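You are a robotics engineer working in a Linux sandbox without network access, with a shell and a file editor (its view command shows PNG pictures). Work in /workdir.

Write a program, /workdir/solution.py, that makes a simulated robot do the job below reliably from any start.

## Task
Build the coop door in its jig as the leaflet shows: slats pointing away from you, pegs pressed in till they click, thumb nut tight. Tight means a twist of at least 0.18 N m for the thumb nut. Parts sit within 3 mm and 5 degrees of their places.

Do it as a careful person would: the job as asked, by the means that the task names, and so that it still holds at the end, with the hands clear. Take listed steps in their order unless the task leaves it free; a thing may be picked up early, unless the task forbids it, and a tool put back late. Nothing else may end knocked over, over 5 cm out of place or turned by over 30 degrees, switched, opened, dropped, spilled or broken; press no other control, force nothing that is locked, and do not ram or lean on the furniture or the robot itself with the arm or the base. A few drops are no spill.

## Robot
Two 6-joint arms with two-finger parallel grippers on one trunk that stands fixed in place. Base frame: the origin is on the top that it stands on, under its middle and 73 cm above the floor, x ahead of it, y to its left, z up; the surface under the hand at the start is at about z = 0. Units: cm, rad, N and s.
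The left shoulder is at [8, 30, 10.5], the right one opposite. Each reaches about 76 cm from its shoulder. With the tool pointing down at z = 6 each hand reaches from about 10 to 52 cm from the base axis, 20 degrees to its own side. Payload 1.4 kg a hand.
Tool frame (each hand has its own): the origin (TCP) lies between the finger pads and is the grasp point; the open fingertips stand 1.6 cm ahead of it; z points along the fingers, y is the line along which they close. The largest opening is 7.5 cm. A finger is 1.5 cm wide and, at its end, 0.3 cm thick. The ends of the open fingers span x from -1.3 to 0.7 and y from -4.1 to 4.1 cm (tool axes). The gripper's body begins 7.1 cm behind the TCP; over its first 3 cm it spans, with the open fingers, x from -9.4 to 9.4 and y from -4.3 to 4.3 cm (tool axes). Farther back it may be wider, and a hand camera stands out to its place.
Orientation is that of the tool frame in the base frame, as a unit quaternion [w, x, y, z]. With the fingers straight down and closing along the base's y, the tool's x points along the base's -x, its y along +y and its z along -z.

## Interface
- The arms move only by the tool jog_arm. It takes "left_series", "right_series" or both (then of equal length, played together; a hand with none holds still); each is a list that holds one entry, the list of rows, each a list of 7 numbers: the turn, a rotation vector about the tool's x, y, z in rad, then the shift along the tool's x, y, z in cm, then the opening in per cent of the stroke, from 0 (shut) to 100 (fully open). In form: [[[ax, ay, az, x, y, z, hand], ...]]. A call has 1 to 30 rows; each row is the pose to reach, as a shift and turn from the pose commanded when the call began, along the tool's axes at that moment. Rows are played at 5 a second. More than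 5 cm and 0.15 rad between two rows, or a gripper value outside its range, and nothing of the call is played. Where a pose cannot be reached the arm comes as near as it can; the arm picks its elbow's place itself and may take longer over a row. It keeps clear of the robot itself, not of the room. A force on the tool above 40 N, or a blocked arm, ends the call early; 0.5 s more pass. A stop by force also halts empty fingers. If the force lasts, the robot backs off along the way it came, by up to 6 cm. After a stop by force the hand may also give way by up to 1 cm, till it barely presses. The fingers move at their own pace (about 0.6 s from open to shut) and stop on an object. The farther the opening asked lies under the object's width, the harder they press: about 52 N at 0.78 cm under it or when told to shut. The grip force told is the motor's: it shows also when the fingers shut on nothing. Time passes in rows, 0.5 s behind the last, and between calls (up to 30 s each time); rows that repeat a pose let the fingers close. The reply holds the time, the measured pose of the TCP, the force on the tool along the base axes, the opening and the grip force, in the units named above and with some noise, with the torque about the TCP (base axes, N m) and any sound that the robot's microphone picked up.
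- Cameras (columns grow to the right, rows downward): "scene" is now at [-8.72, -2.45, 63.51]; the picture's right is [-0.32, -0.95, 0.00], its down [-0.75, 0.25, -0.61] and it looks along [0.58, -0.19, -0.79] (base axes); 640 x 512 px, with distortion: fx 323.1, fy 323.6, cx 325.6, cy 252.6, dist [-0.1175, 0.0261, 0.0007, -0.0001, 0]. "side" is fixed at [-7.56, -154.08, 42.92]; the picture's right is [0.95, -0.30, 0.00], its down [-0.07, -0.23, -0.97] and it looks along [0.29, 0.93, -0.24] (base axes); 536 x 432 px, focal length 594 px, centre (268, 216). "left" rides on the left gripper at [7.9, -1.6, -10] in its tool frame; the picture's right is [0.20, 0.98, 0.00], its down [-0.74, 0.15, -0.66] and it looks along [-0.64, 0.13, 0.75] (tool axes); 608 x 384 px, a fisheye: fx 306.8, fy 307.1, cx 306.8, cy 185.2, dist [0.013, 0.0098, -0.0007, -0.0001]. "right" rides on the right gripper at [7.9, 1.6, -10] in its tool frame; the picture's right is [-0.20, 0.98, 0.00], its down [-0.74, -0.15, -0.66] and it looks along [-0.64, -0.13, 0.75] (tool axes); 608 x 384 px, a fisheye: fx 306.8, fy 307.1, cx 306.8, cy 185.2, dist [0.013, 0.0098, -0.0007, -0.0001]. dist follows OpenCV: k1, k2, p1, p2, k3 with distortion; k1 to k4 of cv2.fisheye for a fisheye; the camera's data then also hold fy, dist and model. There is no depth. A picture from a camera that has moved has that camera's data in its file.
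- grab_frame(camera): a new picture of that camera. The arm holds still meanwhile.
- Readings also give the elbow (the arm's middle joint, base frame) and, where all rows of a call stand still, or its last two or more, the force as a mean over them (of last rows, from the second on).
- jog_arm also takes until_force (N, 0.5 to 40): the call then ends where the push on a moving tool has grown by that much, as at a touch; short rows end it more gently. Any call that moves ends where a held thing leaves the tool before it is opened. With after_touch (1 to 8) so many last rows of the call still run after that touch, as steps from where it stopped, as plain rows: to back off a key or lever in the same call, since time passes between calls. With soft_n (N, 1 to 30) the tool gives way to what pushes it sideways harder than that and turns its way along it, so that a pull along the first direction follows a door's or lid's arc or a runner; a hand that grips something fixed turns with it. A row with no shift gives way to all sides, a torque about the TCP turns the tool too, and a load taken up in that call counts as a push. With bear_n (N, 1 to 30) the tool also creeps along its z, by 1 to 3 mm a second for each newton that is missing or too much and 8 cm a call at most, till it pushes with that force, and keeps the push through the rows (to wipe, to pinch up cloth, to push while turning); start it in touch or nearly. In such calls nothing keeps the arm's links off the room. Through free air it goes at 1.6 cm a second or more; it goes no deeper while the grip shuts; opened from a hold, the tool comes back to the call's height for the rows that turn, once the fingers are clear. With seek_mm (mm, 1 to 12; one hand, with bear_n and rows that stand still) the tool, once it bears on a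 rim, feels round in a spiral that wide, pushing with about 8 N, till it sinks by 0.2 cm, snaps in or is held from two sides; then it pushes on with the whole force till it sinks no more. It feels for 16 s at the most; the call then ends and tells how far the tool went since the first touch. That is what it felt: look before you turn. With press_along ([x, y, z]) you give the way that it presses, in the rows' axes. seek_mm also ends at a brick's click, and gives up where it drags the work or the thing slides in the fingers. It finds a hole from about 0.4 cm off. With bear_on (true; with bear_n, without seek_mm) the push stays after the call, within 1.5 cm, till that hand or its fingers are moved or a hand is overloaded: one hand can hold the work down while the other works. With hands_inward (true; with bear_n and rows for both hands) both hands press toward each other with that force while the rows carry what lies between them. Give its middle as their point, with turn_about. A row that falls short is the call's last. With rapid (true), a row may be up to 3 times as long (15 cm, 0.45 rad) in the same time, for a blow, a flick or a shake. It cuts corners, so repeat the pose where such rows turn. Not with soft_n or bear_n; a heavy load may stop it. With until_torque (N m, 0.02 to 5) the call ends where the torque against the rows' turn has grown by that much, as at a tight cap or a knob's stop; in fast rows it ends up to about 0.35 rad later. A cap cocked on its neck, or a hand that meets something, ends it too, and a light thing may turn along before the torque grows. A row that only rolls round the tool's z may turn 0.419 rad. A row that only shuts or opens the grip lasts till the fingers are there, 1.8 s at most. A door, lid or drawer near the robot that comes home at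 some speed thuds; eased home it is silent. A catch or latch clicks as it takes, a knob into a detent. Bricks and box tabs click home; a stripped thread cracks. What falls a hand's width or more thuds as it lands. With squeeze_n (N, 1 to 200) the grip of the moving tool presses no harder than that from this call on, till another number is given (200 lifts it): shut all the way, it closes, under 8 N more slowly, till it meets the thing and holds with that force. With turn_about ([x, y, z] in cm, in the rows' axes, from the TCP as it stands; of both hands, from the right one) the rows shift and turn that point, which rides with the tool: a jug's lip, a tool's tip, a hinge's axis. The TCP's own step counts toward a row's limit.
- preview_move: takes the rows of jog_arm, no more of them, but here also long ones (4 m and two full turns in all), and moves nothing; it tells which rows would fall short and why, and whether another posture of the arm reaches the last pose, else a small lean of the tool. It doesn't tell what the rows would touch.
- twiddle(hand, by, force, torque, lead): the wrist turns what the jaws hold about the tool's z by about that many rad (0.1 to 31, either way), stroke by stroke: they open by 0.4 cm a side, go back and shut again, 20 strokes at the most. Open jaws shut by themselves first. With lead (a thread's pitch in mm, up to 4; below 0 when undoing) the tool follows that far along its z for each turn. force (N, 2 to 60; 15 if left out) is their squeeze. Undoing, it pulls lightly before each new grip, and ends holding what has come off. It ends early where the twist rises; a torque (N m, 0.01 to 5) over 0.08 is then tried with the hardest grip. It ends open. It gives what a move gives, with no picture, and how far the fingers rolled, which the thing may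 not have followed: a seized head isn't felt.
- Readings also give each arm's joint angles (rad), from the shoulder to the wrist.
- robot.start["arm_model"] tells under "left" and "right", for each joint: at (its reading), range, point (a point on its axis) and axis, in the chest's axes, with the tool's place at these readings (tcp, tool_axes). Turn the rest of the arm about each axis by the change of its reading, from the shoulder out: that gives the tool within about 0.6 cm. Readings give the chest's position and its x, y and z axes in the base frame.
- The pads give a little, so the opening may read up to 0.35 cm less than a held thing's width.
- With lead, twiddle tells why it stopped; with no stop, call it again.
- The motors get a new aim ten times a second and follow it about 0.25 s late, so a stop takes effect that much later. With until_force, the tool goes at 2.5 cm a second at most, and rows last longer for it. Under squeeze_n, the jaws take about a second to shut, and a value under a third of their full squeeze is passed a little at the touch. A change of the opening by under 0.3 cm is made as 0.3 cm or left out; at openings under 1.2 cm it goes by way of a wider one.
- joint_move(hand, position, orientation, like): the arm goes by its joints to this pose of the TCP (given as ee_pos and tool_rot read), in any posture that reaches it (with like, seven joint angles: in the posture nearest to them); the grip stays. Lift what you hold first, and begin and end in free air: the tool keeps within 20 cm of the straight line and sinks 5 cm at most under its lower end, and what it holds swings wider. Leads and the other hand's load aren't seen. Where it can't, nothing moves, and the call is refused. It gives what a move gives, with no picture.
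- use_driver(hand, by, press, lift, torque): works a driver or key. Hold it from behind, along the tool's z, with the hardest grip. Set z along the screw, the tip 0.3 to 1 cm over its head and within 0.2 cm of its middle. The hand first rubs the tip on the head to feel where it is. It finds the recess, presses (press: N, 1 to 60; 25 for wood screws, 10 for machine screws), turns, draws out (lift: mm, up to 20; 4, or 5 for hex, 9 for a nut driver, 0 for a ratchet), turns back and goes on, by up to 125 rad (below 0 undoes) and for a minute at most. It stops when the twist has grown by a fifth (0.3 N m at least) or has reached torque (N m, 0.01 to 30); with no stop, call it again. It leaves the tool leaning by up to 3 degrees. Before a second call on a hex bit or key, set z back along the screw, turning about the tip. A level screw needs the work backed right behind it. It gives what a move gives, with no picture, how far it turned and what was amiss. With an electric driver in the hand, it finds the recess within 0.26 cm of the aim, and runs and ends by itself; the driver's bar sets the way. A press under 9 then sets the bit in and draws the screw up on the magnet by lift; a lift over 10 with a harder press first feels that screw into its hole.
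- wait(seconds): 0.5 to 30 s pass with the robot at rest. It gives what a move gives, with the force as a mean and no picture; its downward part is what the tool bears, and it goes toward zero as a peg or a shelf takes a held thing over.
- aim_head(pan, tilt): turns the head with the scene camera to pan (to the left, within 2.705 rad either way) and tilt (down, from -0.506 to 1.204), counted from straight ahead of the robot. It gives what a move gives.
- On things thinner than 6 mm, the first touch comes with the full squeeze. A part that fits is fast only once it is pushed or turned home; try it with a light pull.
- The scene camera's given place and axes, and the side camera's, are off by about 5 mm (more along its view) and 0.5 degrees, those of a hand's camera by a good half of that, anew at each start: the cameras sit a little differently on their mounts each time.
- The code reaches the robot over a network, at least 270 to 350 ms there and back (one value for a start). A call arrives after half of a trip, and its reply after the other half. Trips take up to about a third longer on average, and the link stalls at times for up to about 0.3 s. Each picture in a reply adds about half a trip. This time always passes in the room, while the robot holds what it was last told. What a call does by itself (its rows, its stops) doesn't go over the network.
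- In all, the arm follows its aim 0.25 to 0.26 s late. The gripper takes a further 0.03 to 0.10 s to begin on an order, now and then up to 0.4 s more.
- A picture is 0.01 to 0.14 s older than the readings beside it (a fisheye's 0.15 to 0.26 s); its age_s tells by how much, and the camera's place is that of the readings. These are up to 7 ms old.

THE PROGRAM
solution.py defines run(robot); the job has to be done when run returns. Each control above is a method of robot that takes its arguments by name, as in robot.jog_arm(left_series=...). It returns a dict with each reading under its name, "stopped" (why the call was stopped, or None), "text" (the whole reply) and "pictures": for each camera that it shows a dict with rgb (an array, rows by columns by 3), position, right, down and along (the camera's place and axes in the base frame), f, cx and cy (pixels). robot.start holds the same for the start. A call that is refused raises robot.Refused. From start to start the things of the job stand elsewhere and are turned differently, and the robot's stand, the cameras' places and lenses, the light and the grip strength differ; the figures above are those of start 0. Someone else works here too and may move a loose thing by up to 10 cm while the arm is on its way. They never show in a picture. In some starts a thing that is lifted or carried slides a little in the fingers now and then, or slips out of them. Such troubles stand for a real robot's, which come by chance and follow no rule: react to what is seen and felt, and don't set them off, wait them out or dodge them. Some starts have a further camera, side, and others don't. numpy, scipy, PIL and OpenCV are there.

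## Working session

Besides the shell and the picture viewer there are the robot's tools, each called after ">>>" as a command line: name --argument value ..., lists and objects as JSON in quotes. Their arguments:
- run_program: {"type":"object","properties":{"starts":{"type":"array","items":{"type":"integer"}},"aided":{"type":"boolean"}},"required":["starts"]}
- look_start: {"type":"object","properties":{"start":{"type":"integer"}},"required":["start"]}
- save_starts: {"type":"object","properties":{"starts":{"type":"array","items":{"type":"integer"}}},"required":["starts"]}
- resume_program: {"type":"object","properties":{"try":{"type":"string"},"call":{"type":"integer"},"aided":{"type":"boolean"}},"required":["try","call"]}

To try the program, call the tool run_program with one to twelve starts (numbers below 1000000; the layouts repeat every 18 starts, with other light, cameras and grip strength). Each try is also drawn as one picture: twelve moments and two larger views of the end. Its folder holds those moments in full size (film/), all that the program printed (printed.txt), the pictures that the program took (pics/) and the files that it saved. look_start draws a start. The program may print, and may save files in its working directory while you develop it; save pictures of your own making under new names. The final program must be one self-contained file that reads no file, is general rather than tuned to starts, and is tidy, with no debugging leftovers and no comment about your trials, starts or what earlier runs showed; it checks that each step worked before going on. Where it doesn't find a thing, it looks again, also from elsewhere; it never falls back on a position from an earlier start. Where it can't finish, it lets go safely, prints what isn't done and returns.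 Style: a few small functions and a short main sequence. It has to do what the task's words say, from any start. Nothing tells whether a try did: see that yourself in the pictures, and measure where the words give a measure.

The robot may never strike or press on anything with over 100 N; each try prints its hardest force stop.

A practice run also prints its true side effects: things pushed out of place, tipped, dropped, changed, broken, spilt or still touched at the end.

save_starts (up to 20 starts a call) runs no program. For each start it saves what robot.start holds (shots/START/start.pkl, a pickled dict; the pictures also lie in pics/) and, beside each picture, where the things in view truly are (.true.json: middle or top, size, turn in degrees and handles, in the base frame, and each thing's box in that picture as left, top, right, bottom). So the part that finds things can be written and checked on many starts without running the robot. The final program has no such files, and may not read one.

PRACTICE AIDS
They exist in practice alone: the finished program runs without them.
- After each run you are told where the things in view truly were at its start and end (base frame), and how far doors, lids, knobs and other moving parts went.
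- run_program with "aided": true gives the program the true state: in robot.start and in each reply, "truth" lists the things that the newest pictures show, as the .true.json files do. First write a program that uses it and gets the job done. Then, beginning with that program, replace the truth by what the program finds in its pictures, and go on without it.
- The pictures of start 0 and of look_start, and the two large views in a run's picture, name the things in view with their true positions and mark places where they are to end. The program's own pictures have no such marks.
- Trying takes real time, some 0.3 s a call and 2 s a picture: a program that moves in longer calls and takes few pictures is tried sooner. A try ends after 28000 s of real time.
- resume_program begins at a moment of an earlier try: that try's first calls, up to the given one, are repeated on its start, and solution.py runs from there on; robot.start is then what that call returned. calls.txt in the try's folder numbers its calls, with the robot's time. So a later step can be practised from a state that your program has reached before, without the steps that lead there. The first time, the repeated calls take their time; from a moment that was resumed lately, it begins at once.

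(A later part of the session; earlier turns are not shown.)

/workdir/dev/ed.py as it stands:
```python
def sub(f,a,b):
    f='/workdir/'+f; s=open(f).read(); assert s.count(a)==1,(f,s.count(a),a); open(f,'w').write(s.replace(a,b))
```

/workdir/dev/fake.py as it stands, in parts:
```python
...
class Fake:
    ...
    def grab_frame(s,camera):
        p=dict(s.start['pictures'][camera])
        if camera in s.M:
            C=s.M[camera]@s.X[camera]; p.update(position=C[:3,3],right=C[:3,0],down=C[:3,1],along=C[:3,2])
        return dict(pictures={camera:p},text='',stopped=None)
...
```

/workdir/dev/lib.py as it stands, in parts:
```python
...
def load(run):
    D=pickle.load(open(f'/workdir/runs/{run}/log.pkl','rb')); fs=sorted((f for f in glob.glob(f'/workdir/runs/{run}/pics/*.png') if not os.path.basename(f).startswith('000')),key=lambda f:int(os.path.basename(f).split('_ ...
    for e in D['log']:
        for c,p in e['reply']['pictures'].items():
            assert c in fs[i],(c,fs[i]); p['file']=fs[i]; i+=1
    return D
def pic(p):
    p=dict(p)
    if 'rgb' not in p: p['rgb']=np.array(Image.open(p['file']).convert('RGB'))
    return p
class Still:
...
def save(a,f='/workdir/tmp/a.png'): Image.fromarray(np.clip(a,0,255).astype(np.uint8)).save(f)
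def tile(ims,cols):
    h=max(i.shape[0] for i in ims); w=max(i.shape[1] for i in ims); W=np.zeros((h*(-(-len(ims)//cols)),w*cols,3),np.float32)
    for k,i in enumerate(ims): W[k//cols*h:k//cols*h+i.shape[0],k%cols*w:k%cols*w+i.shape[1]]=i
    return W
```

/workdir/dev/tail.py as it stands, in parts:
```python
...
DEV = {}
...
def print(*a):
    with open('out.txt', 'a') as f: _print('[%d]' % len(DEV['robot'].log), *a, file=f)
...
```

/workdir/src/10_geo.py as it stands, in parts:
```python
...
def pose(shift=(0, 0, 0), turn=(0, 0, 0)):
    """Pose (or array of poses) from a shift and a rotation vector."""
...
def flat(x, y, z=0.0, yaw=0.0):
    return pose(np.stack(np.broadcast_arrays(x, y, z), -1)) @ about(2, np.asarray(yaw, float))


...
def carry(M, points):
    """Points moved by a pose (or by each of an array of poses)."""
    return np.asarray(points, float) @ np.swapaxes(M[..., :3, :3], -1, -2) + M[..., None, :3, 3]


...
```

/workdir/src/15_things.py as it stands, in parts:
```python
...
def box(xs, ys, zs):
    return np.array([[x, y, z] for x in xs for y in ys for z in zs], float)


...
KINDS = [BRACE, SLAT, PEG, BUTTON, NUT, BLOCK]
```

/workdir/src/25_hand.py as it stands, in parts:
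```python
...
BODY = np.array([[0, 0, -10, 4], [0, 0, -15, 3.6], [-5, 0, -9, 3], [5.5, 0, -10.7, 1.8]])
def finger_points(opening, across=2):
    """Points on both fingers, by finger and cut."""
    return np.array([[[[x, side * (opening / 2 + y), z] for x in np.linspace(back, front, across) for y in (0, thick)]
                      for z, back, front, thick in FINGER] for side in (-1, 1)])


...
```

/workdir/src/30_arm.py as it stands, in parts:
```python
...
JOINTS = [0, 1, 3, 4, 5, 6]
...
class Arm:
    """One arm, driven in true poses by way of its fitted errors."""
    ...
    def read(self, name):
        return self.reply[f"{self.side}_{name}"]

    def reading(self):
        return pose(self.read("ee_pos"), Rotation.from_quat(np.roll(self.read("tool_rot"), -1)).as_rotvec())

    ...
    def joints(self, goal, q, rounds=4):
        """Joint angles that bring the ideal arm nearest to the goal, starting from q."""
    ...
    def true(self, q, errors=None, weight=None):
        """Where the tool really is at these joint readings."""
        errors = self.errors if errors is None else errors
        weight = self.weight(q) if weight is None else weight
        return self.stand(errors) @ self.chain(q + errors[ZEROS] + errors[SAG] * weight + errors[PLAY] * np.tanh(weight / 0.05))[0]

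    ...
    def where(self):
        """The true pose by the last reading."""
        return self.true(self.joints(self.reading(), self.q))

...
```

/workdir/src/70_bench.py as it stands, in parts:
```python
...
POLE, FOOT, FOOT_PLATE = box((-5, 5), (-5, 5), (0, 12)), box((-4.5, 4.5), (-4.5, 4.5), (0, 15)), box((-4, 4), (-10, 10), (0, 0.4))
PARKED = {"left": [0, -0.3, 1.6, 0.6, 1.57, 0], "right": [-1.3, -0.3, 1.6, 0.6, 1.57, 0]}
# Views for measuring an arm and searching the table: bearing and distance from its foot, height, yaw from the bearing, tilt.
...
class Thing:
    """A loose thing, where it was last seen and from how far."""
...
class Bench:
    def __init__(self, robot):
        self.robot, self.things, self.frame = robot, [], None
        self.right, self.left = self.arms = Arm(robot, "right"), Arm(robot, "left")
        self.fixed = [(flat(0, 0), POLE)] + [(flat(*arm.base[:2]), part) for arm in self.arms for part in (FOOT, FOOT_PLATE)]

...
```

```bash
cd /workdir && for s in 2 16 17; do echo == $s; cat runs/012_start$s/out.txt; ls runs/012_start$s runs/012_start$s/film | head -40; done
```

```text
== 2
[78] right 121 [0.32 0.67] [ 0.55  0.01 -0.18  0.29  1.9   1.14] [ 1.07  0.59 -0.31]
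[78] left 38 [0.22 0.58] [-0.01  0.1   0.04 -1.36  0.63  2.  ] [ 0.38  0.01 -0.24]
[78] frame [ 37.88 -18.62] 78
[78]    brace [ 47.71 -43.4 ] 3 94
[78]    slat [33.85  6.45] 2 30
[78]    slat [30.19 16.49] 9 27
[78]    slat [35.66 26.89] 4 23
[78]    slat [38.87 37.81] -179 39
[78]    thumb nut [ 37.23 -68.82] 20 27
[78]    peg [ 55.64 -54.11] -12 35
[78]    peg [  7.44 -46.22] 166 28
[78]    turn button [ 24.17 -72.62] 116 31
[78]    peg block [ 28.99 -56.86] 90 27
[78]    peg [ 37.11 -49.12] 139 29
[78]    peg [ 14.48 -63.12] 153 22
[78]    peg [ 48.06 -66.52] -71 31
[78]    peg [ 20.33 -63.84] 101 25
[78]    peg [ 19.91 -35.28] -107 25
[78]    peg [ 19.29 -25.67] -134 25
[91]    pick brace [ 46.9  -42.96] 2 score 1.00 off [-0.07 -0.01  0.02] width 3.09
[95]    hold brace shown 0.45 agreed 0.65 [-0.    0.58 -0.22  0.67 -0.02  0.06]
[97]    glide [ 0.01 -0.08 -0.06] [-0.32 -0.05  0.06] F [0.1, 0.6, -2.1] [0.02, -0.02, 0.01] 3.09
[98]    glide [-0.03 -0.36  0.71] [-0.04 -0.26  0.5 ] F [0.7, -0.5, 20.6] [-0.12, 0.16, 0.01] 3.13
[101] brace 101 [('brace', [36.6, -19.1, 3.4], -57.0, 7), ('frame', [37.0, -19.0, 4.3], -90.0, 0)]
[110]    pick slat [33.84  6.8 ] 2 score 1.00 off [-0.04  0.   -0.02] width 4.73
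[114]    hold slat shown 0.65 agreed 0.65 [-0.   -0.14 -0.17 -0.   -0.05  0.15]
[117]    glide [-0.12  0.02  0.23] [0.03 0.22 0.02] F [-3.9, -0.4, 3.5] [-0.01, -0.01, 0.02] 4.73
[118]    glide [0.32 0.07 0.31] [ 0.16 -0.7   0.02] F [0.1, -1.0, 2.2] [0.02, 0.11, 0.04] 4.73
[121] slat 121 [('brace', [36.5, -19.1, 3.5], -57.0, 5), (' slat', [37.4, -28.4, 4.2], -90.0, 4), ('frame', [37.0, -19.0, 4.3], -90.0, 0)]
[127]    pick slat [30.27 16.99] 8 score 0.97 off [0.02 0.02 0.06] width 4.73
[131]    hold slat shown 0.51 agreed 0.76 [ 0.    1.56 -0.54 -5.85 -0.02  0.41]
[134]    glide [0.5  0.07 0.56] [ 0.13 -1.52 -0.11] F [-2.6, -0.4, 18.3] [0.17, 0.2, -0.17] 4.73
[135]    glide [0.97 0.13 0.5 ] [ 0.02 -2.32 -0.02] F [-7.1, -2.2, 15.4] [0.11, -0.18, -0.16] 4.73
[138] slat 138 [('brace', [36.9, -19.1, 3.5], -57.0, 4), (' slat', [37.8, -28.3, 4.2], -90.0, 5), (' slat', [38.1, -22.1, 4.7], -90.0, 4), ('frame', [37.0, -19.0, 4.3], -90.0, 0)]
[146]    pick slat [35.63 27.01] 4 score 0.93 off [ 0.24 -0.04  0.08] width 4.73
[158]    pick slat [24.2   9.49] 20 score 1.00 off [0.03 0.02 0.07] width 4.73
[162]    hold slat shown 0.61 agreed 0.55 [ 0.    3.17 -0.93 -0.79  0.08  0.85]
[165]    glide [0.18 0.05 0.66] [ 0.44 -0.9  -0.21] F [-4.1, 0.1, 21.9] [-0.39, 0.0, -0.32] 4.73
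[166]    glide [0.56 0.13 0.69] [ 0.54 -1.7   0.03] F [-4.2, -2.5, 18.7] [0.37, -0.36, -0.13] 4.73
[169] slat 169 [('brace', [37.1, -19.0, 2.5], -58.0, 0), (' slat', [37.8, -28.3, 4.0], -90.0, 0), (' slat', [38.1, -22.1, 4.0], -90.0, 0), (' slat', [38.4, -15.9, 4.0], -90.0, 0), ('frame', [37.0, -19.0, 4.3], -90.0, 0)]
[171]   [171] jog_arm stopped: stopped in row 12 (left hand): the force on the tool passed its limit at 45 N (the readings are from after the stop); the commanded pose is now the measured one
[173]   [173] jog_arm stopped: stopped in row 6 (left hand): the force on the tool passed its limit at 42 N (the readings are from after the stop); the commanded pose is now the measured one
[175]   [175] jog_arm stopped: stopped in row 3 (left hand): the arm was blocked; the commanded pose is now the measured one
[176] Traceback (most recent call last):
  File "solution.py", line 1222, in run
    try: _run(r)
         ~~~~^^^
  File "solution.py", line 1198, in run
    for g in GROOVES: persist(fit_slat, bench, g); report(bench, 'slat')
                      ~~~~~~~^^^^^^^^^^^^^^^^^^^^
  File "solution.py", line 1177, in persist
    return step(*args)
  File "solution.py", line 1163, in fit_slat
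    held, seat = fetch(bench, SLAT), bench.frame @ flat(0, groove, FRAME_TOP)
                 ~~~~~^^^^^^^^^^^^^
  File "solution.py", line 1109, in fetch
    thing = bench.look(first.arm, thing, thing.pose @ first.grip)
  File "solution.py", line 1006, in look
    self.go(arm, stations[0], settle=True)
    ~~~~~~~^^^^^^^^^^^^^^^^^^^^^^^^^^^^^^^
  File "solution.py", line 902, in go
    raise Trouble(f"the {arm.side} arm's way is blocked")
<run_path>.Trouble: the left arm's way is blocked

runs/012_start2:
calls.txt
film
film.png
log.pkl
out.txt
pics
printed.txt
solution.py

runs/012_start2/film:
00_0s.png
01_24s.png
02_49s.png
03_78s.png
04_110s.png
05_149s.png
06_187s.png
07_247s.png
08_320s.png
09_403s.png
10_505s.png
11_614s.png
== 16
[78] right 107 [0.26 0.61] [-0.74  0.85 -0.56 -1.17 -0.36  5.24] [-1.35 -0.02 -0.44]
[78] left 57 [0.83 3.82] [ 0.24  0.72 -2.11  8.06  0.6   5.35] [ 2.04  0.69 -1.4 ]
[78] frame [ 36.43 -19.  ] 78
[78]    brace [ 44.28 -43.56] 180 93
[78]    slat [39.19 12.96] 0 27
[78]    slat [34.07 22.14] 7 26
[78]    slat [36.01 34.07] 170 34
[78]    slat [33.03  5.9 ] -3 24
[78]    thumb nut [ 37.82 -62.22] -10 25
[78]    peg [ 55.26 -58.03] -37 36
[78]    peg block [ 27.72 -57.61] 89 30
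[78]    peg [ 29.1 -69.1] 173 32
[78]    peg [ 18.49 -63.97] -12 25
[78]    peg [ 47.94 -50.34] -106 34
[78]    peg [ 46.41 -71.38] -117 33
[78]    peg [ 24.69 -42.18] 167 25
[78]    turn button [ 39.38 -53.35] 54 32
[78]    peg [ 13.72 -23.51] -5 26
[85]    pick brace [ 43.74 -43.27] -1 score 1.00 off [ 0.04  0.05 -0.01] width 3.12
[86]   [86] jog_arm stopped: stopped in row 5 (right hand): the held thing left the tool; the commanded pose is now the measured one
[88]    LOST
[97]    pick brace [ 44.11 -43.71] 176 score 0.98 off [-0.05  0.   -0.08] width 3.12
[101]    hold brace shown 0.46 agreed 0.79 [ 0.   -0.06 -0.3   0.2  -0.03  0.14]
[104]    glide [ 0.25 -0.   -0.02] [-0.15 -0.63 -0.05] F [-0.6, 0.5, -0.3] [0.02, 0.03, 0.03] 3.12
[105]    glide [0.14 0.04 0.7 ] [-0.28 -0.2   0.04] F [-3.7, -0.9, 18.4] [-0.01, -0.13, -0.09] 3.12
[108] brace 108 [('brace', [36.9, -19.1, 3.4], -58.0, 6), ('frame', [37.0, -19.0, 4.3], -90.0, 0)]
[115]    pick slat [33.29  5.91] -4 score 1.00 off [0.03 0.14 0.16] width 4.7
[119]    hold slat shown 0.63 agreed 0.65 [ 0.    0.29 -0.52 -0.07 -0.04  0.03]
[121]    glide [-0.09 -0.09  0.22] [ 0.06  0.08 -0.38] F [3.3, -0.7, 9.4] [0.17, 0.11, -0.03] 4.7
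[122]    glide [ 0.34 -0.02  0.28] [ 0.09 -0.84 -0.25] F [0.9, 0.4, 6.1] [0.01, 0.0, -0.03] 4.7
[125] slat 125 [('brace', [37.0, -19.1, 3.4], -58.0, 4), (' slat', [37.3, -28.4, 4.2], -90.0, 4), ('frame', [37.0, -19.0, 4.3], -90.0, 0)]
[160]    LOST
[196]    LOST
[232]    LOST
[268]    LOST
[304]    LOST
[304] Traceback (most recent call last):
  File "solution.py", line 1222, in run
    try: _run(r)
         ~~~~^^^
  File "solution.py", line 1198, in run
    for g in GROOVES: persist(fit_slat, bench, g); report(bench, 'slat')
                      ~~~~~~~^^^^^^^^^^^^^^^^^^^^
  File "solution.py", line 1180, in persist
    raise Trouble("a part keeps getting away")
<run_path>.Trouble: a part keeps getting away

runs/012_start16:
calls.txt
film
film.png
log.pkl
out.txt
pics
printed.txt
solution.py

runs/012_start16/film:
00_0s.png
01_35s.png
02_77s.png
03_109s.png
04_171s.png
05_261s.png
06_377s.png
07_536s.png
08_746s.png
09_878s.png
10_1034s.png
11_1205s.png
== 17
[78] right 121 [0.46 0.73] [ 0.22  0.48 -0.25 -0.57  0.72 -0.01] [-0.1  -0.17 -0.31]
[78] left 51 [0.31 0.63] [ 0.32  0.32  0.34 -0.37  1.57 -1.31] [ 0.18 -0.48  0.  ]
[78] frame [ 37.12 -19.25] 78
[78]    brace [ 54.73 -51.92] 130 103
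[78]    slat [24.38 12.66] 179 30
[78]    slat [34.5   4.68] 3 31
[78]    slat [37.8  31.28] -25 34
[78]    slat [57.33 17.47] -175 39
[78]    turn button [ 55.   -69.75] 48 38
[78]    peg [ 12.17 -72.07] -115 24
[78]    peg [ 39.16 -72.05] -135 39
[78]    peg [ 18.03 -69.7 ] -12 26
[78]    thumb nut [ 15.42 -40.71] 0 26
[78]    peg block [ 28.25 -57.58] 90 27
[78]    peg [ 15.87 -58.36] 114 22
[78]    peg [ 39.36 -52.92] 165 32
[78]    peg [ 40.4  -64.19] -102 26
[78]    peg [ 24.31 -44.21] 6 26
[78]    peg [ 16.63 -23.91] -95 25
[88]    pick brace [ 54.78 -51.61] 131 score 0.98 off [ 0.27 -0.09  0.26] width 3.12
[92]    hold brace shown 0.45 agreed 0.87 [ 0.   -0.52  0.02 -0.28 -0.01  0.16]
[95]    glide [0.03 0.02 0.05] [-0.11 -0.3  -0.16] F [3.3, 3.6, 0.5] [-0.02, 0.02, 0.02] 3.12
[96]    glide [-0.05  0.3   0.65] [0.36 0.29 0.49] F [2.1, 2.4, 14.8] [0.01, 0.25, -0.04] 3.12
[99] brace 99 [('brace', [36.8, -19.1, 3.4], -58.0, 7), ('frame', [37.0, -19.0, 4.3], -90.0, 0)]
[105]    pick slat [34.21  4.85] 3 score 1.00 off [ 0.02 -0.12 -0.03] width 4.71
[109]    hold slat shown 0.63 agreed 0.32 [ 0.   -0.12  0.24  0.05  0.02  0.05]
[112]    glide [-0.21 -0.01  0.15] [ 0.22  0.34 -0.06] F [2.7, 0.2, 6.8] [-0.02, 0.18, 0.01] 4.71
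[113]    glide [ 0.23 -0.05  0.2 ] [ 0.23 -0.35 -0.07] F [2.5, 1.8, 2.4] [0.02, -0.11, 0.0] 4.71
[116] slat 116 [('brace', [36.8, -19.1, 3.5], -57.0, 4), (' slat', [37.3, -28.3, 4.2], -90.0, 5), ('frame', [37.0, -19.0, 4.3], -90.0, 0)]
[127]    pick slat [24.09 12.81] 179 score 0.97 off [ 0.08  0.06 -0.08] width 4.71
[139]    pick slat [24.1   8.87] -10 score 1.00 off [ 0.04  0.02 -0.07] width 4.71
[143]    hold slat shown 0.64 agreed 0.50 [ 0.    0.86 -0.24 -0.18  0.02  0.19]
[146]    glide [-0.15 -0.04  0.38] [ 0.11  0.31 -0.19] F [-1.3, -0.8, 18.3] [0.18, 0.08, 0.0] 4.71
[147]    glide [ 0.3  -0.01  0.43] [ 0.1  -0.84 -0.08] F [-4.1, -2.2, 15.6] [0.25, -0.22, 0.01] 4.71
[150] slat 150 [('brace', [37.0, -19.1, 3.4], -58.0, 4), (' slat', [37.3, -28.3, 4.2], -90.0, 4), (' slat', [37.4, -22.2, 4.6], -90.0, 6), ('frame', [37.0, -19.0, 4.3], -90.0, 0)]
[160]    pick slat [57.39 17.52] -175 score 0.86 off [ 0.12 -0.04  0.18] width 4.71
[173]    pick slat [24.57  9.05] 35 score 1.00 off [ 0.   -0.12 -0.05] width 4.71
[177]    hold slat shown 0.64 agreed 0.87 [-0.    0.09  0.18  0.03  0.02  0.03]
[179]    glide [-0.54 -0.03  0.35] [0.08 1.08 0.24] F [-5.1, -4.2, 28.7] [0.68, 0.01, 0.08] 4.75
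[180]    glide [ 0.44 -0.03 -0.06] [-0.43 -0.86 -0.07] F [-0.9, -0.8, 5.7] [-0.13, 0.11, 0.04] 4.71
[183] slat 183 [('brace', [37.1, -19.0, 2.5], -58.0, 0), (' slat', [37.3, -28.3, 4.0], -90.0, 0), (' slat', [37.4, -22.1, 4.0], -90.0, 0), (' slat', [37.4, -15.9, 4.0], -90.0, 0), ('frame', [37.0, -19.0, 4.3], -90.0, 0)]
[188]   [188] jog_arm stopped: stopped in row 3 (left hand): the arm was blocked; the commanded pose is now the measured one
[193]    pick slat [37.59 31.43] -25 score 0.91 off [-0.08 -0.01 -0.02] width 4.71
[205]    pick slat [24.31  9.26] 19 score 1.00 off [-0.03 -0.    0.  ] width 4.71
[208]    hold slat shown 0.65 agreed 0.77 [ 0.    0.43 -0.2  -0.15  0.01  0.1 ]
[210]    glide [-0.02  0.02  0.14] [ 0.08 -0.04 -0.02] F [3.9, 2.6, 3.3] [-0.08, 0.15, -0.02] 4.71
[211]    glide [0.34 0.09 0.17] [ 0.22 -0.61 -0.12] F [-2.7, -2.8, -1.2] [0.0, -0.03, -0.02] 4.71
[214] slat 214 [('brace', [37.1, -19.0, 2.5], -58.0, 0), (' slat', [37.3, -28.3, 4.0], -90.0, 0), (' slat', [37.4, -22.1, 4.0], -90.0, 0), (' slat', [37.4, -15.9, 4.0], -90.0, 0), (' slat', [37.4, -9.7, 4.0], -90.0, 0), ('frame', [37.0, -19.0, 4.3], -90.0, 0)]
runs/012_start17:
calls.txt
film
film.png
log.pkl
out.txt
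pics
printed.txt
solution.py

runs/012_start17/film:
00_0s.png
01_23s.png
02_54s.png
03_86s.png
04_116s.png
05_156s.png
06_227s.png
07_301s.png
08_383s.png
09_484s.png
10_643s.png
11_756s.png
```

```bash
cd /workdir && ls runs/012_start17/pics | head -80 | tr '\n' ' '; cat > tmp/v1.py <<'E'
exec(open('/workdir/dev/lib.py').read())
run=sys.argv[1]; D=load(run); want=[int(a) for a in sys.argv[2:]]
ims=[]
for i,e in enumerate(D['log'],1):
    if i in want:
        for c,p in e['reply']['pictures'].items(): ims.append(pic(p)['rgb']); print(i,c,p['file'])
save(tile(ims,2 if len(ims)<5 else 3))
E
python3 tmp/v1.py 012_start17 92 99 109 116
```

```text
000_left.json 000_left.png 000_right.json 000_right.png 000_scene.json 000_scene.png 000_side.json 000_side.png 005_scene.json 005_scene.png 008_left.json 008_left.png 011_left.json 011_left.png 014_left.json 014_left.png 017_left.json 017_left.png 020_left.json 020_left.png 023_left.json 023_left.png 026_left.json 026_left.png 030_left.json 030_left.png 033_left.json 033_left.png 036_left.json 036_left.png 042_right.json 042_right.png 045_right.json 045_right.png 048_right.json 048_right.png 052_right.json 052_right.png 056_right.json 056_right.png 060_right.json 060_right.png 064_right.json 064_right.png 067_right.json 067_right.png 069_right.json 069_right.png 073_right.json 073_right.png 075_right.json 075_right.png 078_right.json 078_right.png 080_right.json 080_right.png 083_right.json 083_right.png 085_right.json 085_right.png 089_right.json 089_right.png 091_right.json 091_right.png 094_right.json 094_right.png 097_right.json 097_right.png 101_right.json 101_right.png 105_right.json 105_right.png 109_right.json 109_right.png 113_right.json 113_right.png 122_right.json 122_right.png 130_right.json 130_right.png 92 right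 /workdir/runs/012_start17/pics/122_right.png
99 right /workdir/runs/012_start17/pics/130_right.png
109 right /workdir/runs/012_start17/pics/142_right.png
116 right /workdir/runs/012_start17/pics/150_right.png
```

View /workdir/tmp/a.png

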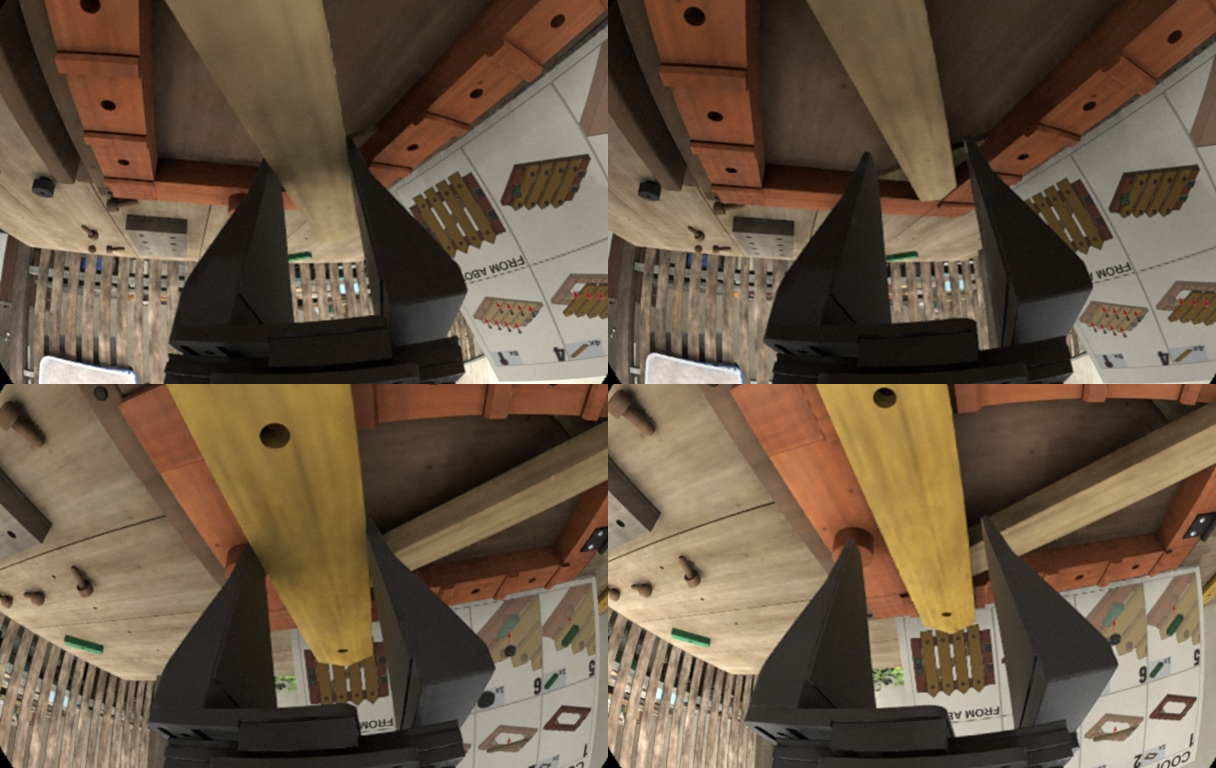

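```bash
cd /workdir && sed -n 168,176p runs/012_start2/calls.txt | cut -c1-260; tail -3 runs/012_start17/calls.txt | cut -c1-200; cat runs/012_start2/printed.txt | tail; cat > tmp/v2.py <<'E'
exec(open('/workdir/dev/lib.py').read())
D=load(sys.argv[1])
for i in range(int(sys.argv[2]),int(sys.argv[3])+1):
    e=D['log'][i-1]; r=e['reply']; s=sys.argv[4]
    if e['name']=='jog_arm' and s+'_series' in e['args']:
        M=pose(r[s+'_ee_pos'],Rotation.from_quat(np.roll(r[s+'_tool_rot'],-1)).as_rotvec())
        print(i,len(e['args'][s+'_series'][0]),r[s+'_ee_pos'],'z',M[:3,2],'cam',carry(M,[[7.9,-1.6,-10]])[0],r[s+'_wrist_force'],np.array(r[s+'_joint angles']),r[s+'_elbow'],(r['stopped'] or '')[:50])
    else: print(i,e['name'],list(e['args'])[:1])
E
python3 tmp/v2.py 012_start2 169 175 left; python3 tmp/v2.py 012_start17 183 193 left;  python3 tmp/v2.py 012_start16 126 145 left
```

```text
168 593.8 s jog_arm
169 594.1 s grab_frame
170 601.6 s jog_arm
171 605.1 s jog_arm
172 606.9 s jog_arm
173 608.8 s jog_arm
174 610.6 s jog_arm
175 612.0 s jog_arm
176 613.8 s jog_arm
212 753.1 s jog_arm
213 754.9 s jog_arm
214 755.3 s grab_frame
CRASH Trouble("the left arm's way is blocked")
calls 176 cpu 34
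169 grab_frame ['camera']
170 jog_arm ['right_series']
171 30 [44.59, 33.99, 17.62] z [ 0.51 -0.06 -0.86] cam [35.19 28.09 24.09] [0.6, -5.6, 2.2] [-0.24  0.12  0.    1.56  0.94  1.39  0.53] [11.09, 31.2, 36.71] stopped in row 12 (left hand): the force on the to
172 5 [44.67, 33.95, 20.54] z [ 0.51 -0.05 -0.86] cam [35.3  27.97 26.97] [-5.2, -2.9, -5.1] [-0.23  0.15  0.    1.42  1.06  1.41  0.54] [11.7, 31.3, 36.6] 
173 26 [43.92, 33.06, 16.62] z [ 0.37 -0.19 -0.91] cam [36.65 27.71 25.76] [-6.6, -6.9, -5.4] [-0.28  0.24  0.    1.46  1.12  1.28  0.69] [13.99, 32.3, 36.1] stopped in row 6 (left hand): the force on the too
174 5 [44.03, 33.0, 19.64] z [ 0.38 -0.19 -0.9 ] cam [36.62 27.71 28.7 ] [-5.1, -5.0, -6.0] [-0.28  0.26  0.    1.31  1.24  1.28  0.68] [14.49, 32.4, 35.99] 
175 24 [43.7, 32.83, 18.92] z [ 0.36 -0.21 -0.91] cam [36.68 27.68 28.36] [-5.8, -3.5, -3.8] [-0.28  0.27  0.    1.33  1.24  1.26  0.7 ] [14.59, 32.52, 36.0] stopped in row 3 (left hand): the arm was blocked;
183 grab_frame ['camera']
184 jog_arm ['right_series']
185 30 [38.63, 32.82, 4.9] z [-0.13 -0.24 -0.96] cam [37.7  27.83 16.7 ] [-4.4, -5.5, 0.6] [-0.28  0.53  0.    1.54  1.27  1.37  0.77] [20.71, 34.19, 33.28] 
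186 4 [38.66, 32.82, 4.89] z [-0.13 -0.24 -0.96] cam [37.7  27.82 16.68] [-0.3, -3.6, 1.5] [-0.28  0.53  0.    1.54  1.27  1.37  0.77] [20.71, 34.19, 33.28] 
187 grab_frame ['camera']
188 18 [38.56, 32.77, 6.32] z [-0.14 -0.24 -0.96] cam [37.72 27.78 18.12] [0.8, -0.6, 1.4] [-0.28  0.52  0.    1.49  1.33  1.37  0.77] [20.59, 34.2, 33.39] stopped in row 3 (left hand): the arm was blocked;
189 5 [38.67, 32.84, 8.87] z [-0.14 -0.24 -0.96] cam [37.84 27.83 20.67] [1.0, -1.2, -2.8] [-0.28  0.51  0.    1.41  1.43  1.38  0.77] [20.29, 34.1, 33.49] 
190 14 [37.61, 31.35, 5.31] z [-0.01 -0.03 -1.  ] cam [29.77 33.16 15.32] [5.6, 0.3, 1.3] [-0.01  0.36  0.    1.68  1.1   1.54 -0.39] [17.31, 30.1, 35.22] 
191 22 [37.75, 31.54, 1.82] z [-0.   -0.02 -1.  ] cam [29.85 33.36 11.79] [-4.2, 0.5, -1.5] [-0.01  0.4   0.    1.78  0.97  1.55 -0.41] [18.19, 30.12, 34.78] 
192 19 [37.52, 31.49, 2.01] z [-0.   -0.02 -1.  ] cam [29.65 33.32 11.99] [3.7, -0.2, -0.2] [-0.    0.39  0.    1.78  0.97  1.55 -0.41] [18.01, 29.98, 34.89] 
193 5 [37.51, 31.49, 2.02] z [-0.   -0.02 -1.  ] cam [29.64 33.32 12.  ] [-1.6, -0.3, -0.1] [-0.    0.39  0.    1.78  0.97  1.55 -0.41] [18.01, 29.98, 34.89] 
126 jog_arm ['right_series']
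127 30 [38.87, 14.96, 10.95] z [ 0.07 -0.02 -1.  ] cam [37.57  7.11 21.03] [2.0, -0.1, 1.1] [0.31 0.26 0.   1.6  1.21 1.58 1.61] [14.29, 27.41, 35.98] 
128 4 [38.93, 15.08, 10.97] z [ 0.07 -0.02 -1.  ] cam [37.64  7.25 21.07] [0.4, -0.5, 0.4] [0.3  0.26 0.   1.6  1.21 1.57 1.61] [14.29, 27.41, 35.98] 
129 grab_frame ['camera']
130 17 [43.31, 30.02, 35.85] z [ 0.94  0.   -0.34] cam [31.24 28.31 31.79] [1.6, -0.8, 1.9] [ 0.   -0.3   0.    1.6   0.62  1.58  0.01] [0.21, 30.0, 35.7] 
131 jog_arm ['right_series']
132 jog_arm ['right_series']
133 grab_frame ['camera']
134 jog_arm ['right_series']
135 jog_arm ['right_series']
136 30 [39.58, 14.18, 10.83] z [ 0.11 -0.05 -0.99] cam [37.93  6.63 21.09] [0.6, -0.8, 0.9] [0.32 0.26 0.   1.61 1.16 1.56 1.62] [14.2, 27.3, 36.1] 
137 4 [39.6, 14.22, 10.82] z [ 0.11 -0.05 -0.99] cam [37.95  6.67 21.08] [-1.6, 0.0, -1.6] [0.31 0.26 0.   1.61 1.16 1.56 1.62] [14.2, 27.3, 36.1] 
138 grab_frame ['camera']
139 17 [43.42, 29.8, 35.78] z [ 0.94  0.   -0.34] cam [31.33 28.05 31.82] [0.8, -0.9, -3.5] [ 0.01 -0.29  0.    1.59  0.62  1.58  0.02] [0.39, 30.01, 35.8] 
140 jog_arm ['right_series']
141 jog_arm ['right_series']
142 grab_frame ['camera']
143 jog_arm ['right_series']
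144 jog_arm ['right_series']
145 30 [39.53, 14.19, 10.87] z [ 0.11 -0.05 -0.99] cam [37.96  6.65 21.15] [1.5, -0.1, 0.1] [0.32 0.25 0.   1.61 1.16 1.56 1.62] [14.19, 27.29, 36.11] 
```

View /workdir/runs/012_start2/film/11_614s.png

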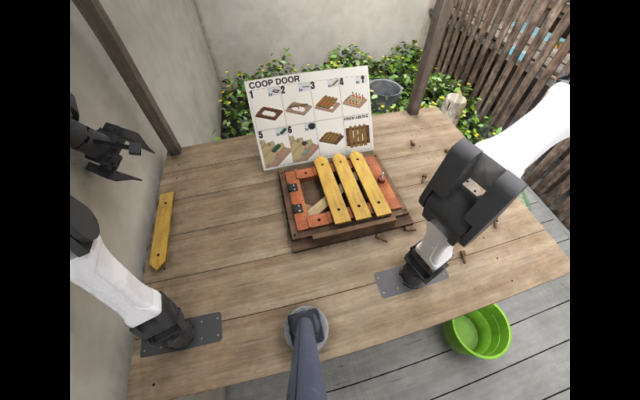

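```bash
cd /workdir && cat > tmp/v3.py <<'E'
exec(open('/workdir/dev/lib.py').read())
for run,calls in (('012_start2',[171,172,173,174,175]),('012_start17',[185,186,188,189,190])):
    D=load(run); arm=Arm(Still(D['start']),'left'); arm.errors=D['extra']['states'][78]['arms'][1]['errors']
    for i in calls:
        arm.reply=D['log'][i-1]['reply']; arm.q=arm.joints(arm.reading(),np.array(arm.read('joint angles'))[JOINTS]); M=arm.where()
        P=carry(M,finger_points(7.5,3).reshape(-1,3)); B=carry(M,BODY[:,:3])
        print(run,i,'fingers',P[P[:,1].argmax()],'body',(B[:,1]+BODY[:,3]).max().round(1), 'box',carry(M,box((-9.4,9.4),(-4.3,4.3),(-7.1,-10.1)))[:,1].max().round(1))
# wall positions in truth?
import glob
for f in sorted(glob.glob('shots/*/pics/*scene.true.json'))[:1]:
    print([t['name'] for t in json.load(open(f))] if isinstance(json.load(open(f)),list) else json.load(open(f)).keys())
ys=[]
for d in sorted(glob.glob('shots/*')):
    for f in glob.glob(d+'/pics/*scene.true.json'):
        T=json.load(open(f)); T=T if isinstance(T,list) else T['things']
        print(d,[(t['centre'][:2],t['yaw']) for t in T if 'slat' in t['name']])
E
python3 tmp/v3.py
```

```text
012_start2 171 fingers [43.94 45.48 24.56] body 41.1 box 44.3
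012_start2 172 fingers [44.   45.38 27.59] body 41.0 box 44.2
012_start2 173 fingers [42.8 45.6 21.2] body 42.0 box 45.1
012_start2 174 fingers [42.94 45.56 24.2 ] body 42.0 box 45.1
012_start2 175 fingers [42.48 45.49 23.12] body 42.1 box 45.2
012_start17 185 fingers [38.75 45.11  8.95] body 41.8 box 44.9
012_start17 186 fingers [38.79 45.1   8.95] body 41.8 box 44.9
012_start17 188 fingers [38.79 45.07 10.38] body 41.7 box 44.8
012_start17 189 fingers [38.92 45.15 12.95] body 41.8 box 44.9
012_start17 190 fingers [39.64 37.21 12.21] body 35.4 box 39.1
dict_keys(['time_s', 'things'])
shots/0 [([37.5, 4.8], -86.0), ([34.4, 14.0], -94.0), ([29.9, 23.9], -86.0), ([42.9, 32.5], -86.0)]
shots/1 [([43.9, 5.3], -88.0), ([26.3, 13.2], -87.0), ([42.5, 22.1], -87.0), ([36.2, 34.2], 86.0)]
shots/10 [([35.7, 4.7], -93.0), ([36.4, 13.4], -89.0), ([33.4, 22.1], -91.0), ([47.1, 33.4], 81.0)]
shots/11 [([29.9, 5.1], -92.0), ([34.1, 13.0], -88.0), ([54.0, 23.0], -92.0), ([28.2, 33.0], -80.0)]
shots/12 [([36.6, 5.5], -90.0), ([39.2, 13.0], -94.0), ([38.7, 21.7], -91.0), ([27.2, 30.4], -82.0)]
shots/13 [([36.8, 4.1], -92.0), ([44.6, 14.2], -86.0), ([26.5, 22.1], -93.0), ([35.0, 32.7], -77.0)]
shots/14 [([37.7, 5.3], -94.0), ([34.9, 13.7], -89.0), ([27.4, 22.7], -80.0), ([38.0, 34.0], -90.0)]
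shots/15 [([23.6, 6.9], 89.0), ([39.7, 13.7], -90.0), ([42.6, 25.3], -73.0), ([31.8, 36.9], 88.0)]
shots/16 [([33.5, 5.8], -93.0), ([39.2, 12.9], -90.0), ([32.6, 21.7], 96.0), ([36.2, 33.7], 80.0)]
shots/17 [([34.2, 5.0], -87.0), ([23.9, 13.0], 89.0), ([56.9, 17.6], 94.0), ([37.7, 31.4], -115.0)]
shots/2 [([33.0, 6.4], -88.0), ([29.4, 16.6], -82.0), ([38.0, 37.8], 91.0), ([34.9, 26.9], -86.0)]
shots/3 [([34.1, 5.3], -90.0), ([37.7, 14.2], -88.0), ([24.3, 22.2], -88.0), ([45.1, 33.8], -77.0)]
shots/4 [([36.0, 4.3], 86.0), ([43.2, 12.7], -89.0), ([39.4, 21.9], -94.0), ([41.7, 34.7], -68.0)]
shots/5 [([37.2, 4.8], -81.0), ([37.6, 14.3], -92.0), ([27.4, 23.8], -94.0), ([39.6, 35.8], 97.0)]
shots/6 [([38.2, 2.9], -95.0), ([30.4, 12.3], 93.0), ([44.5, 20.2], -88.0), ([31.8, 31.3], -102.0)]
shots/7 [([34.1, 6.5], -88.0), ([39.1, 13.8], -90.0), ([37.1, 21.3], -92.0), ([47.1, 30.1], 93.0)]
shots/8 [([46.5, 3.6], -92.0), ([42.1, 12.6], -94.0), ([37.6, 22.6], 89.0), ([26.6, 30.9], -87.0)]
shots/9 [([36.6, 5.3], -87.0), ([28.4, 13.0], -91.0), ([49.5, 21.3], -90.0), ([37.5, 33.5], 75.0)]
```

```bash
cd /workdir && python3 tmp/v1.py 012_start16 129 133 138 142
```

```text
129 left /workdir/runs/012_start16/pics/164_left.png
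133 right /workdir/runs/012_start16/pics/168_right.png
138 left /workdir/runs/012_start16/pics/174_left.png
142 right /workdir/runs/012_start16/pics/179_right.png
```

View /workdir/tmp/a.png

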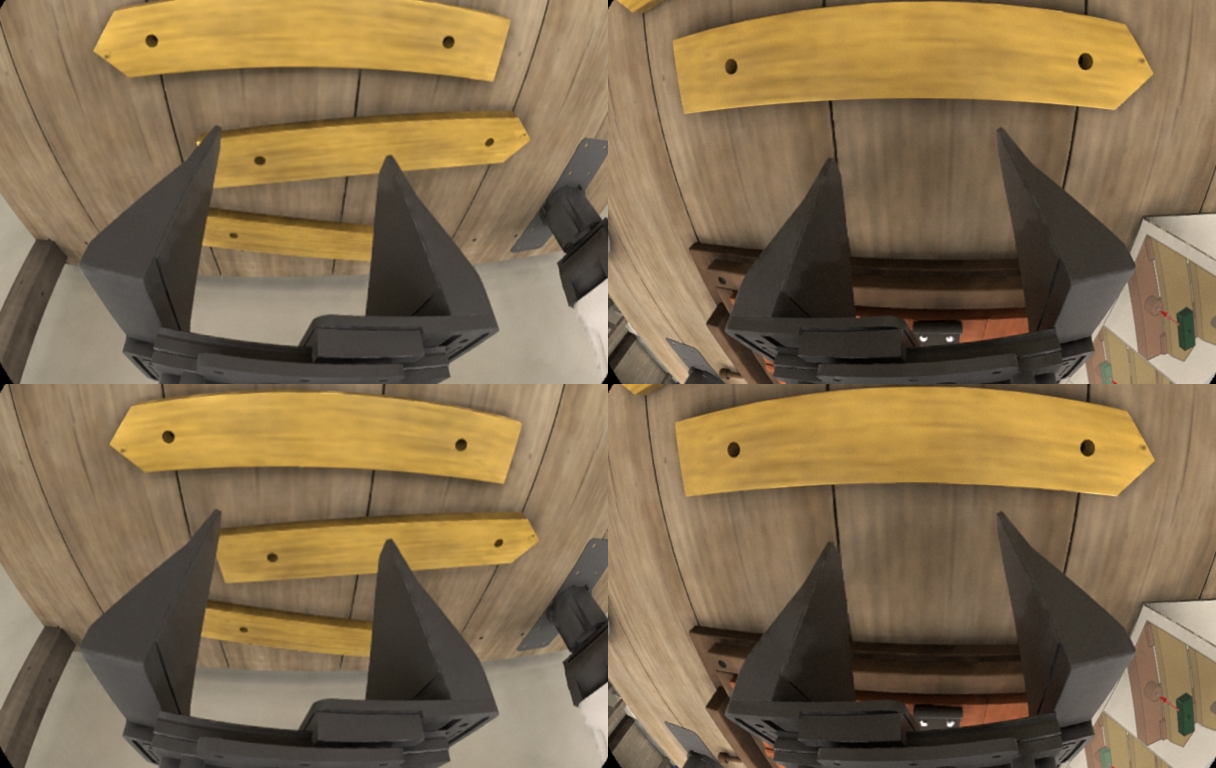

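```bash
cd /workdir && cat dev/ed.py; cat > dev/rs.py <<'E'
# dev helpers: keep / restore / report
def keep(bench):
    DEV.setdefault('states', {})[len(bench.robot.log) + DEV.get('base', 0)] = dict(frame=bench.frame, fixed=list(bench.fixed), things=[(KINDS.index(t.kind), t.pose, t.distance) for t in bench.things],
        arms=[dict(errors=a.errors, q=a.q, opening=a.opening, tone=a.tone, reply={k: v for k, v in a.reply.items() if k != 'pictures'}) for a in bench.arms])
def report(bench, tag, names=''):
    v = bench.robot.grab_frame(camera='right')
    print(tag, [(t['name'][-5:], t['centre'], t['yaw'], t['tilt']) for t in v.get('truth') or [] if abs(t['centre'][0] - 37) < 14 and abs(t['centre'][1] + 19) < 16 and names in t['name']])
    keep(bench)
def restore(robot, run, call):
    import pickle
    D = pickle.load(open(f'/workdir/runs/{run}/log.pkl', 'rb')); S = D['extra']['states'][call]
    robot.start = D['start']; DEV['base'] = call
    bench = Bench(robot); bench.frame = S['frame']; bench.fixed += S['fixed'][5:]
    bench.things = [Thing(KINDS[k], M, d) for k, M, d in S['things']]
    for a, s in zip(bench.arms, S['arms']): a.__dict__.update(s)
    return bench
E
python3 - <<'E'
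exec(open('/workdir/dev/ed.py').read())
sub('src/70_bench.py','''PARKED =''','''WALL = box((-30, 90), (44.5, 60), (0, 80))
PARKED =''')
sub('src/70_bench.py','''self.fixed = [(flat(0, 0), POLE)] +''','''self.fixed = [(flat(0, 0), POLE), (flat(0, 0), WALL)] +''')
E
grep -n "hide(carry" src/*.py; python3 - <<'E'
import json
T=json.load(open('/workdir/shots/17/pics/000_scene.true.json'))['things']
for t in T: print({k:v for k,v in t.items() if k!='box'})
E
```

```text
def sub(f,a,b):
    f='/workdir/'+f; s=open(f).read(); assert s.count(a)==1,(f,s.count(a),a); open(f,'w').write(s.replace(a,b))
src/25_hand.py:21:            view.hide(carry(hand, cuts.reshape(-1, 3)))
src/70_bench.py:63:            view.hide(carry(M, corners))
{'name': 'pointed brace', 'centre': [54.7, -51.4, 0.8], 'size': [28.1, 3.2, 1.6], 'yaw': -48.0, 'tilt': 0, 'foot_top_z': [0.0, 1.7]}
{'name': 'pointed slat', 'centre': [34.2, 5.0, 0.6], 'size': [4.8, 28.2, 1.2], 'yaw': -87.0, 'tilt': 0, 'foot_top_z': [0.0, 1.2]}
{'name': 'pointed slat', 'centre': [23.9, 13.0, 0.6], 'size': [4.8, 28.2, 1.2], 'yaw': 89.0, 'tilt': 0, 'foot_top_z': [0.0, 1.2]}
{'name': 'pointed slat', 'centre': [56.9, 17.6, 0.6], 'size': [4.8, 28.2, 1.2], 'yaw': 94.0, 'tilt': 0, 'foot_top_z': [0.0, 1.2]}
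{'name': 'pointed slat', 'centre': [37.7, 31.4, 0.6], 'size': [4.8, 28.2, 1.2], 'yaw': -115.0, 'tilt': 0, 'foot_top_z': [0.0, 1.2]}
{'name': 'turn button', 'centre': [54.9, -69.7, 0.6], 'size': [2.0, 6.8, 1.2], 'yaw': 136.0, 'tilt': 0, 'foot_top_z': [0.0, 1.2]}
{'name': 'wooden peg', 'centre': [16.5, -23.7, 0.7], 'size': [1.6, 1.6, 3.8], 'yaw': -95.0, 'tilt': 79, 'foot_top_z': [-0.5, 1.8]}
{'name': 'wooden peg', 'centre': [39.3, -52.6, 0.7], 'size': [1.6, 1.6, 3.8], 'yaw': 164.0, 'tilt': 79, 'foot_top_z': [-0.5, 1.8]}
{'name': 'wooden peg', 'centre': [15.8, -58.1, 0.7], 'size': [1.6, 1.6, 3.8], 'yaw': 114.0, 'tilt': 79, 'foot_top_z': [-0.5, 1.8]}
{'name': 'wooden peg', 'centre': [24.2, -44.0, 0.7], 'size': [1.6, 1.6, 3.8], 'yaw': 6.0, 'tilt': 79, 'foot_top_z': [-0.5, 1.8]}
{'name': 'wooden peg', 'centre': [40.3, -64.0, 0.7], 'size': [1.6, 1.6, 3.8], 'yaw': -103.0, 'tilt': 79, 'foot_top_z': [-0.5, 1.8]}
{'name': 'wooden peg', 'centre': [39.1, -71.7, 0.7], 'size': [1.6, 1.6, 3.8], 'yaw': -135.0, 'tilt': 79, 'foot_top_z': [-0.5, 1.8]}
{'name': 'wooden peg', 'centre': [12.2, -71.7, 0.7], 'size': [1.6, 1.6, 3.8], 'yaw': -116.0, 'tilt': 79, 'foot_top_z': [-0.5, 1.8]}
{'name': 'wooden peg', 'centre': [17.9, -69.4, 0.7], 'size': [1.6, 1.6, 3.8], 'yaw': -12.0, 'tilt': 79, 'foot_top_z': [-0.5, 1.8]}
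{'name': 'thumb nut', 'centre': [15.3, -40.4, 0.8], 'size': [2.8, 2.8, 1.6], 'yaw': 44.0, 'tilt': 0, 'foot_top_z': [0.0, 1.6]}
{'name': 'peg block', 'centre': [28.0, -57.5, 1.1], 'size': [16.0, 8.5, 2.2], 'yaw': -90.0, 'tilt': 0, 'foot_top_z': [0.0, 2.2]}
```

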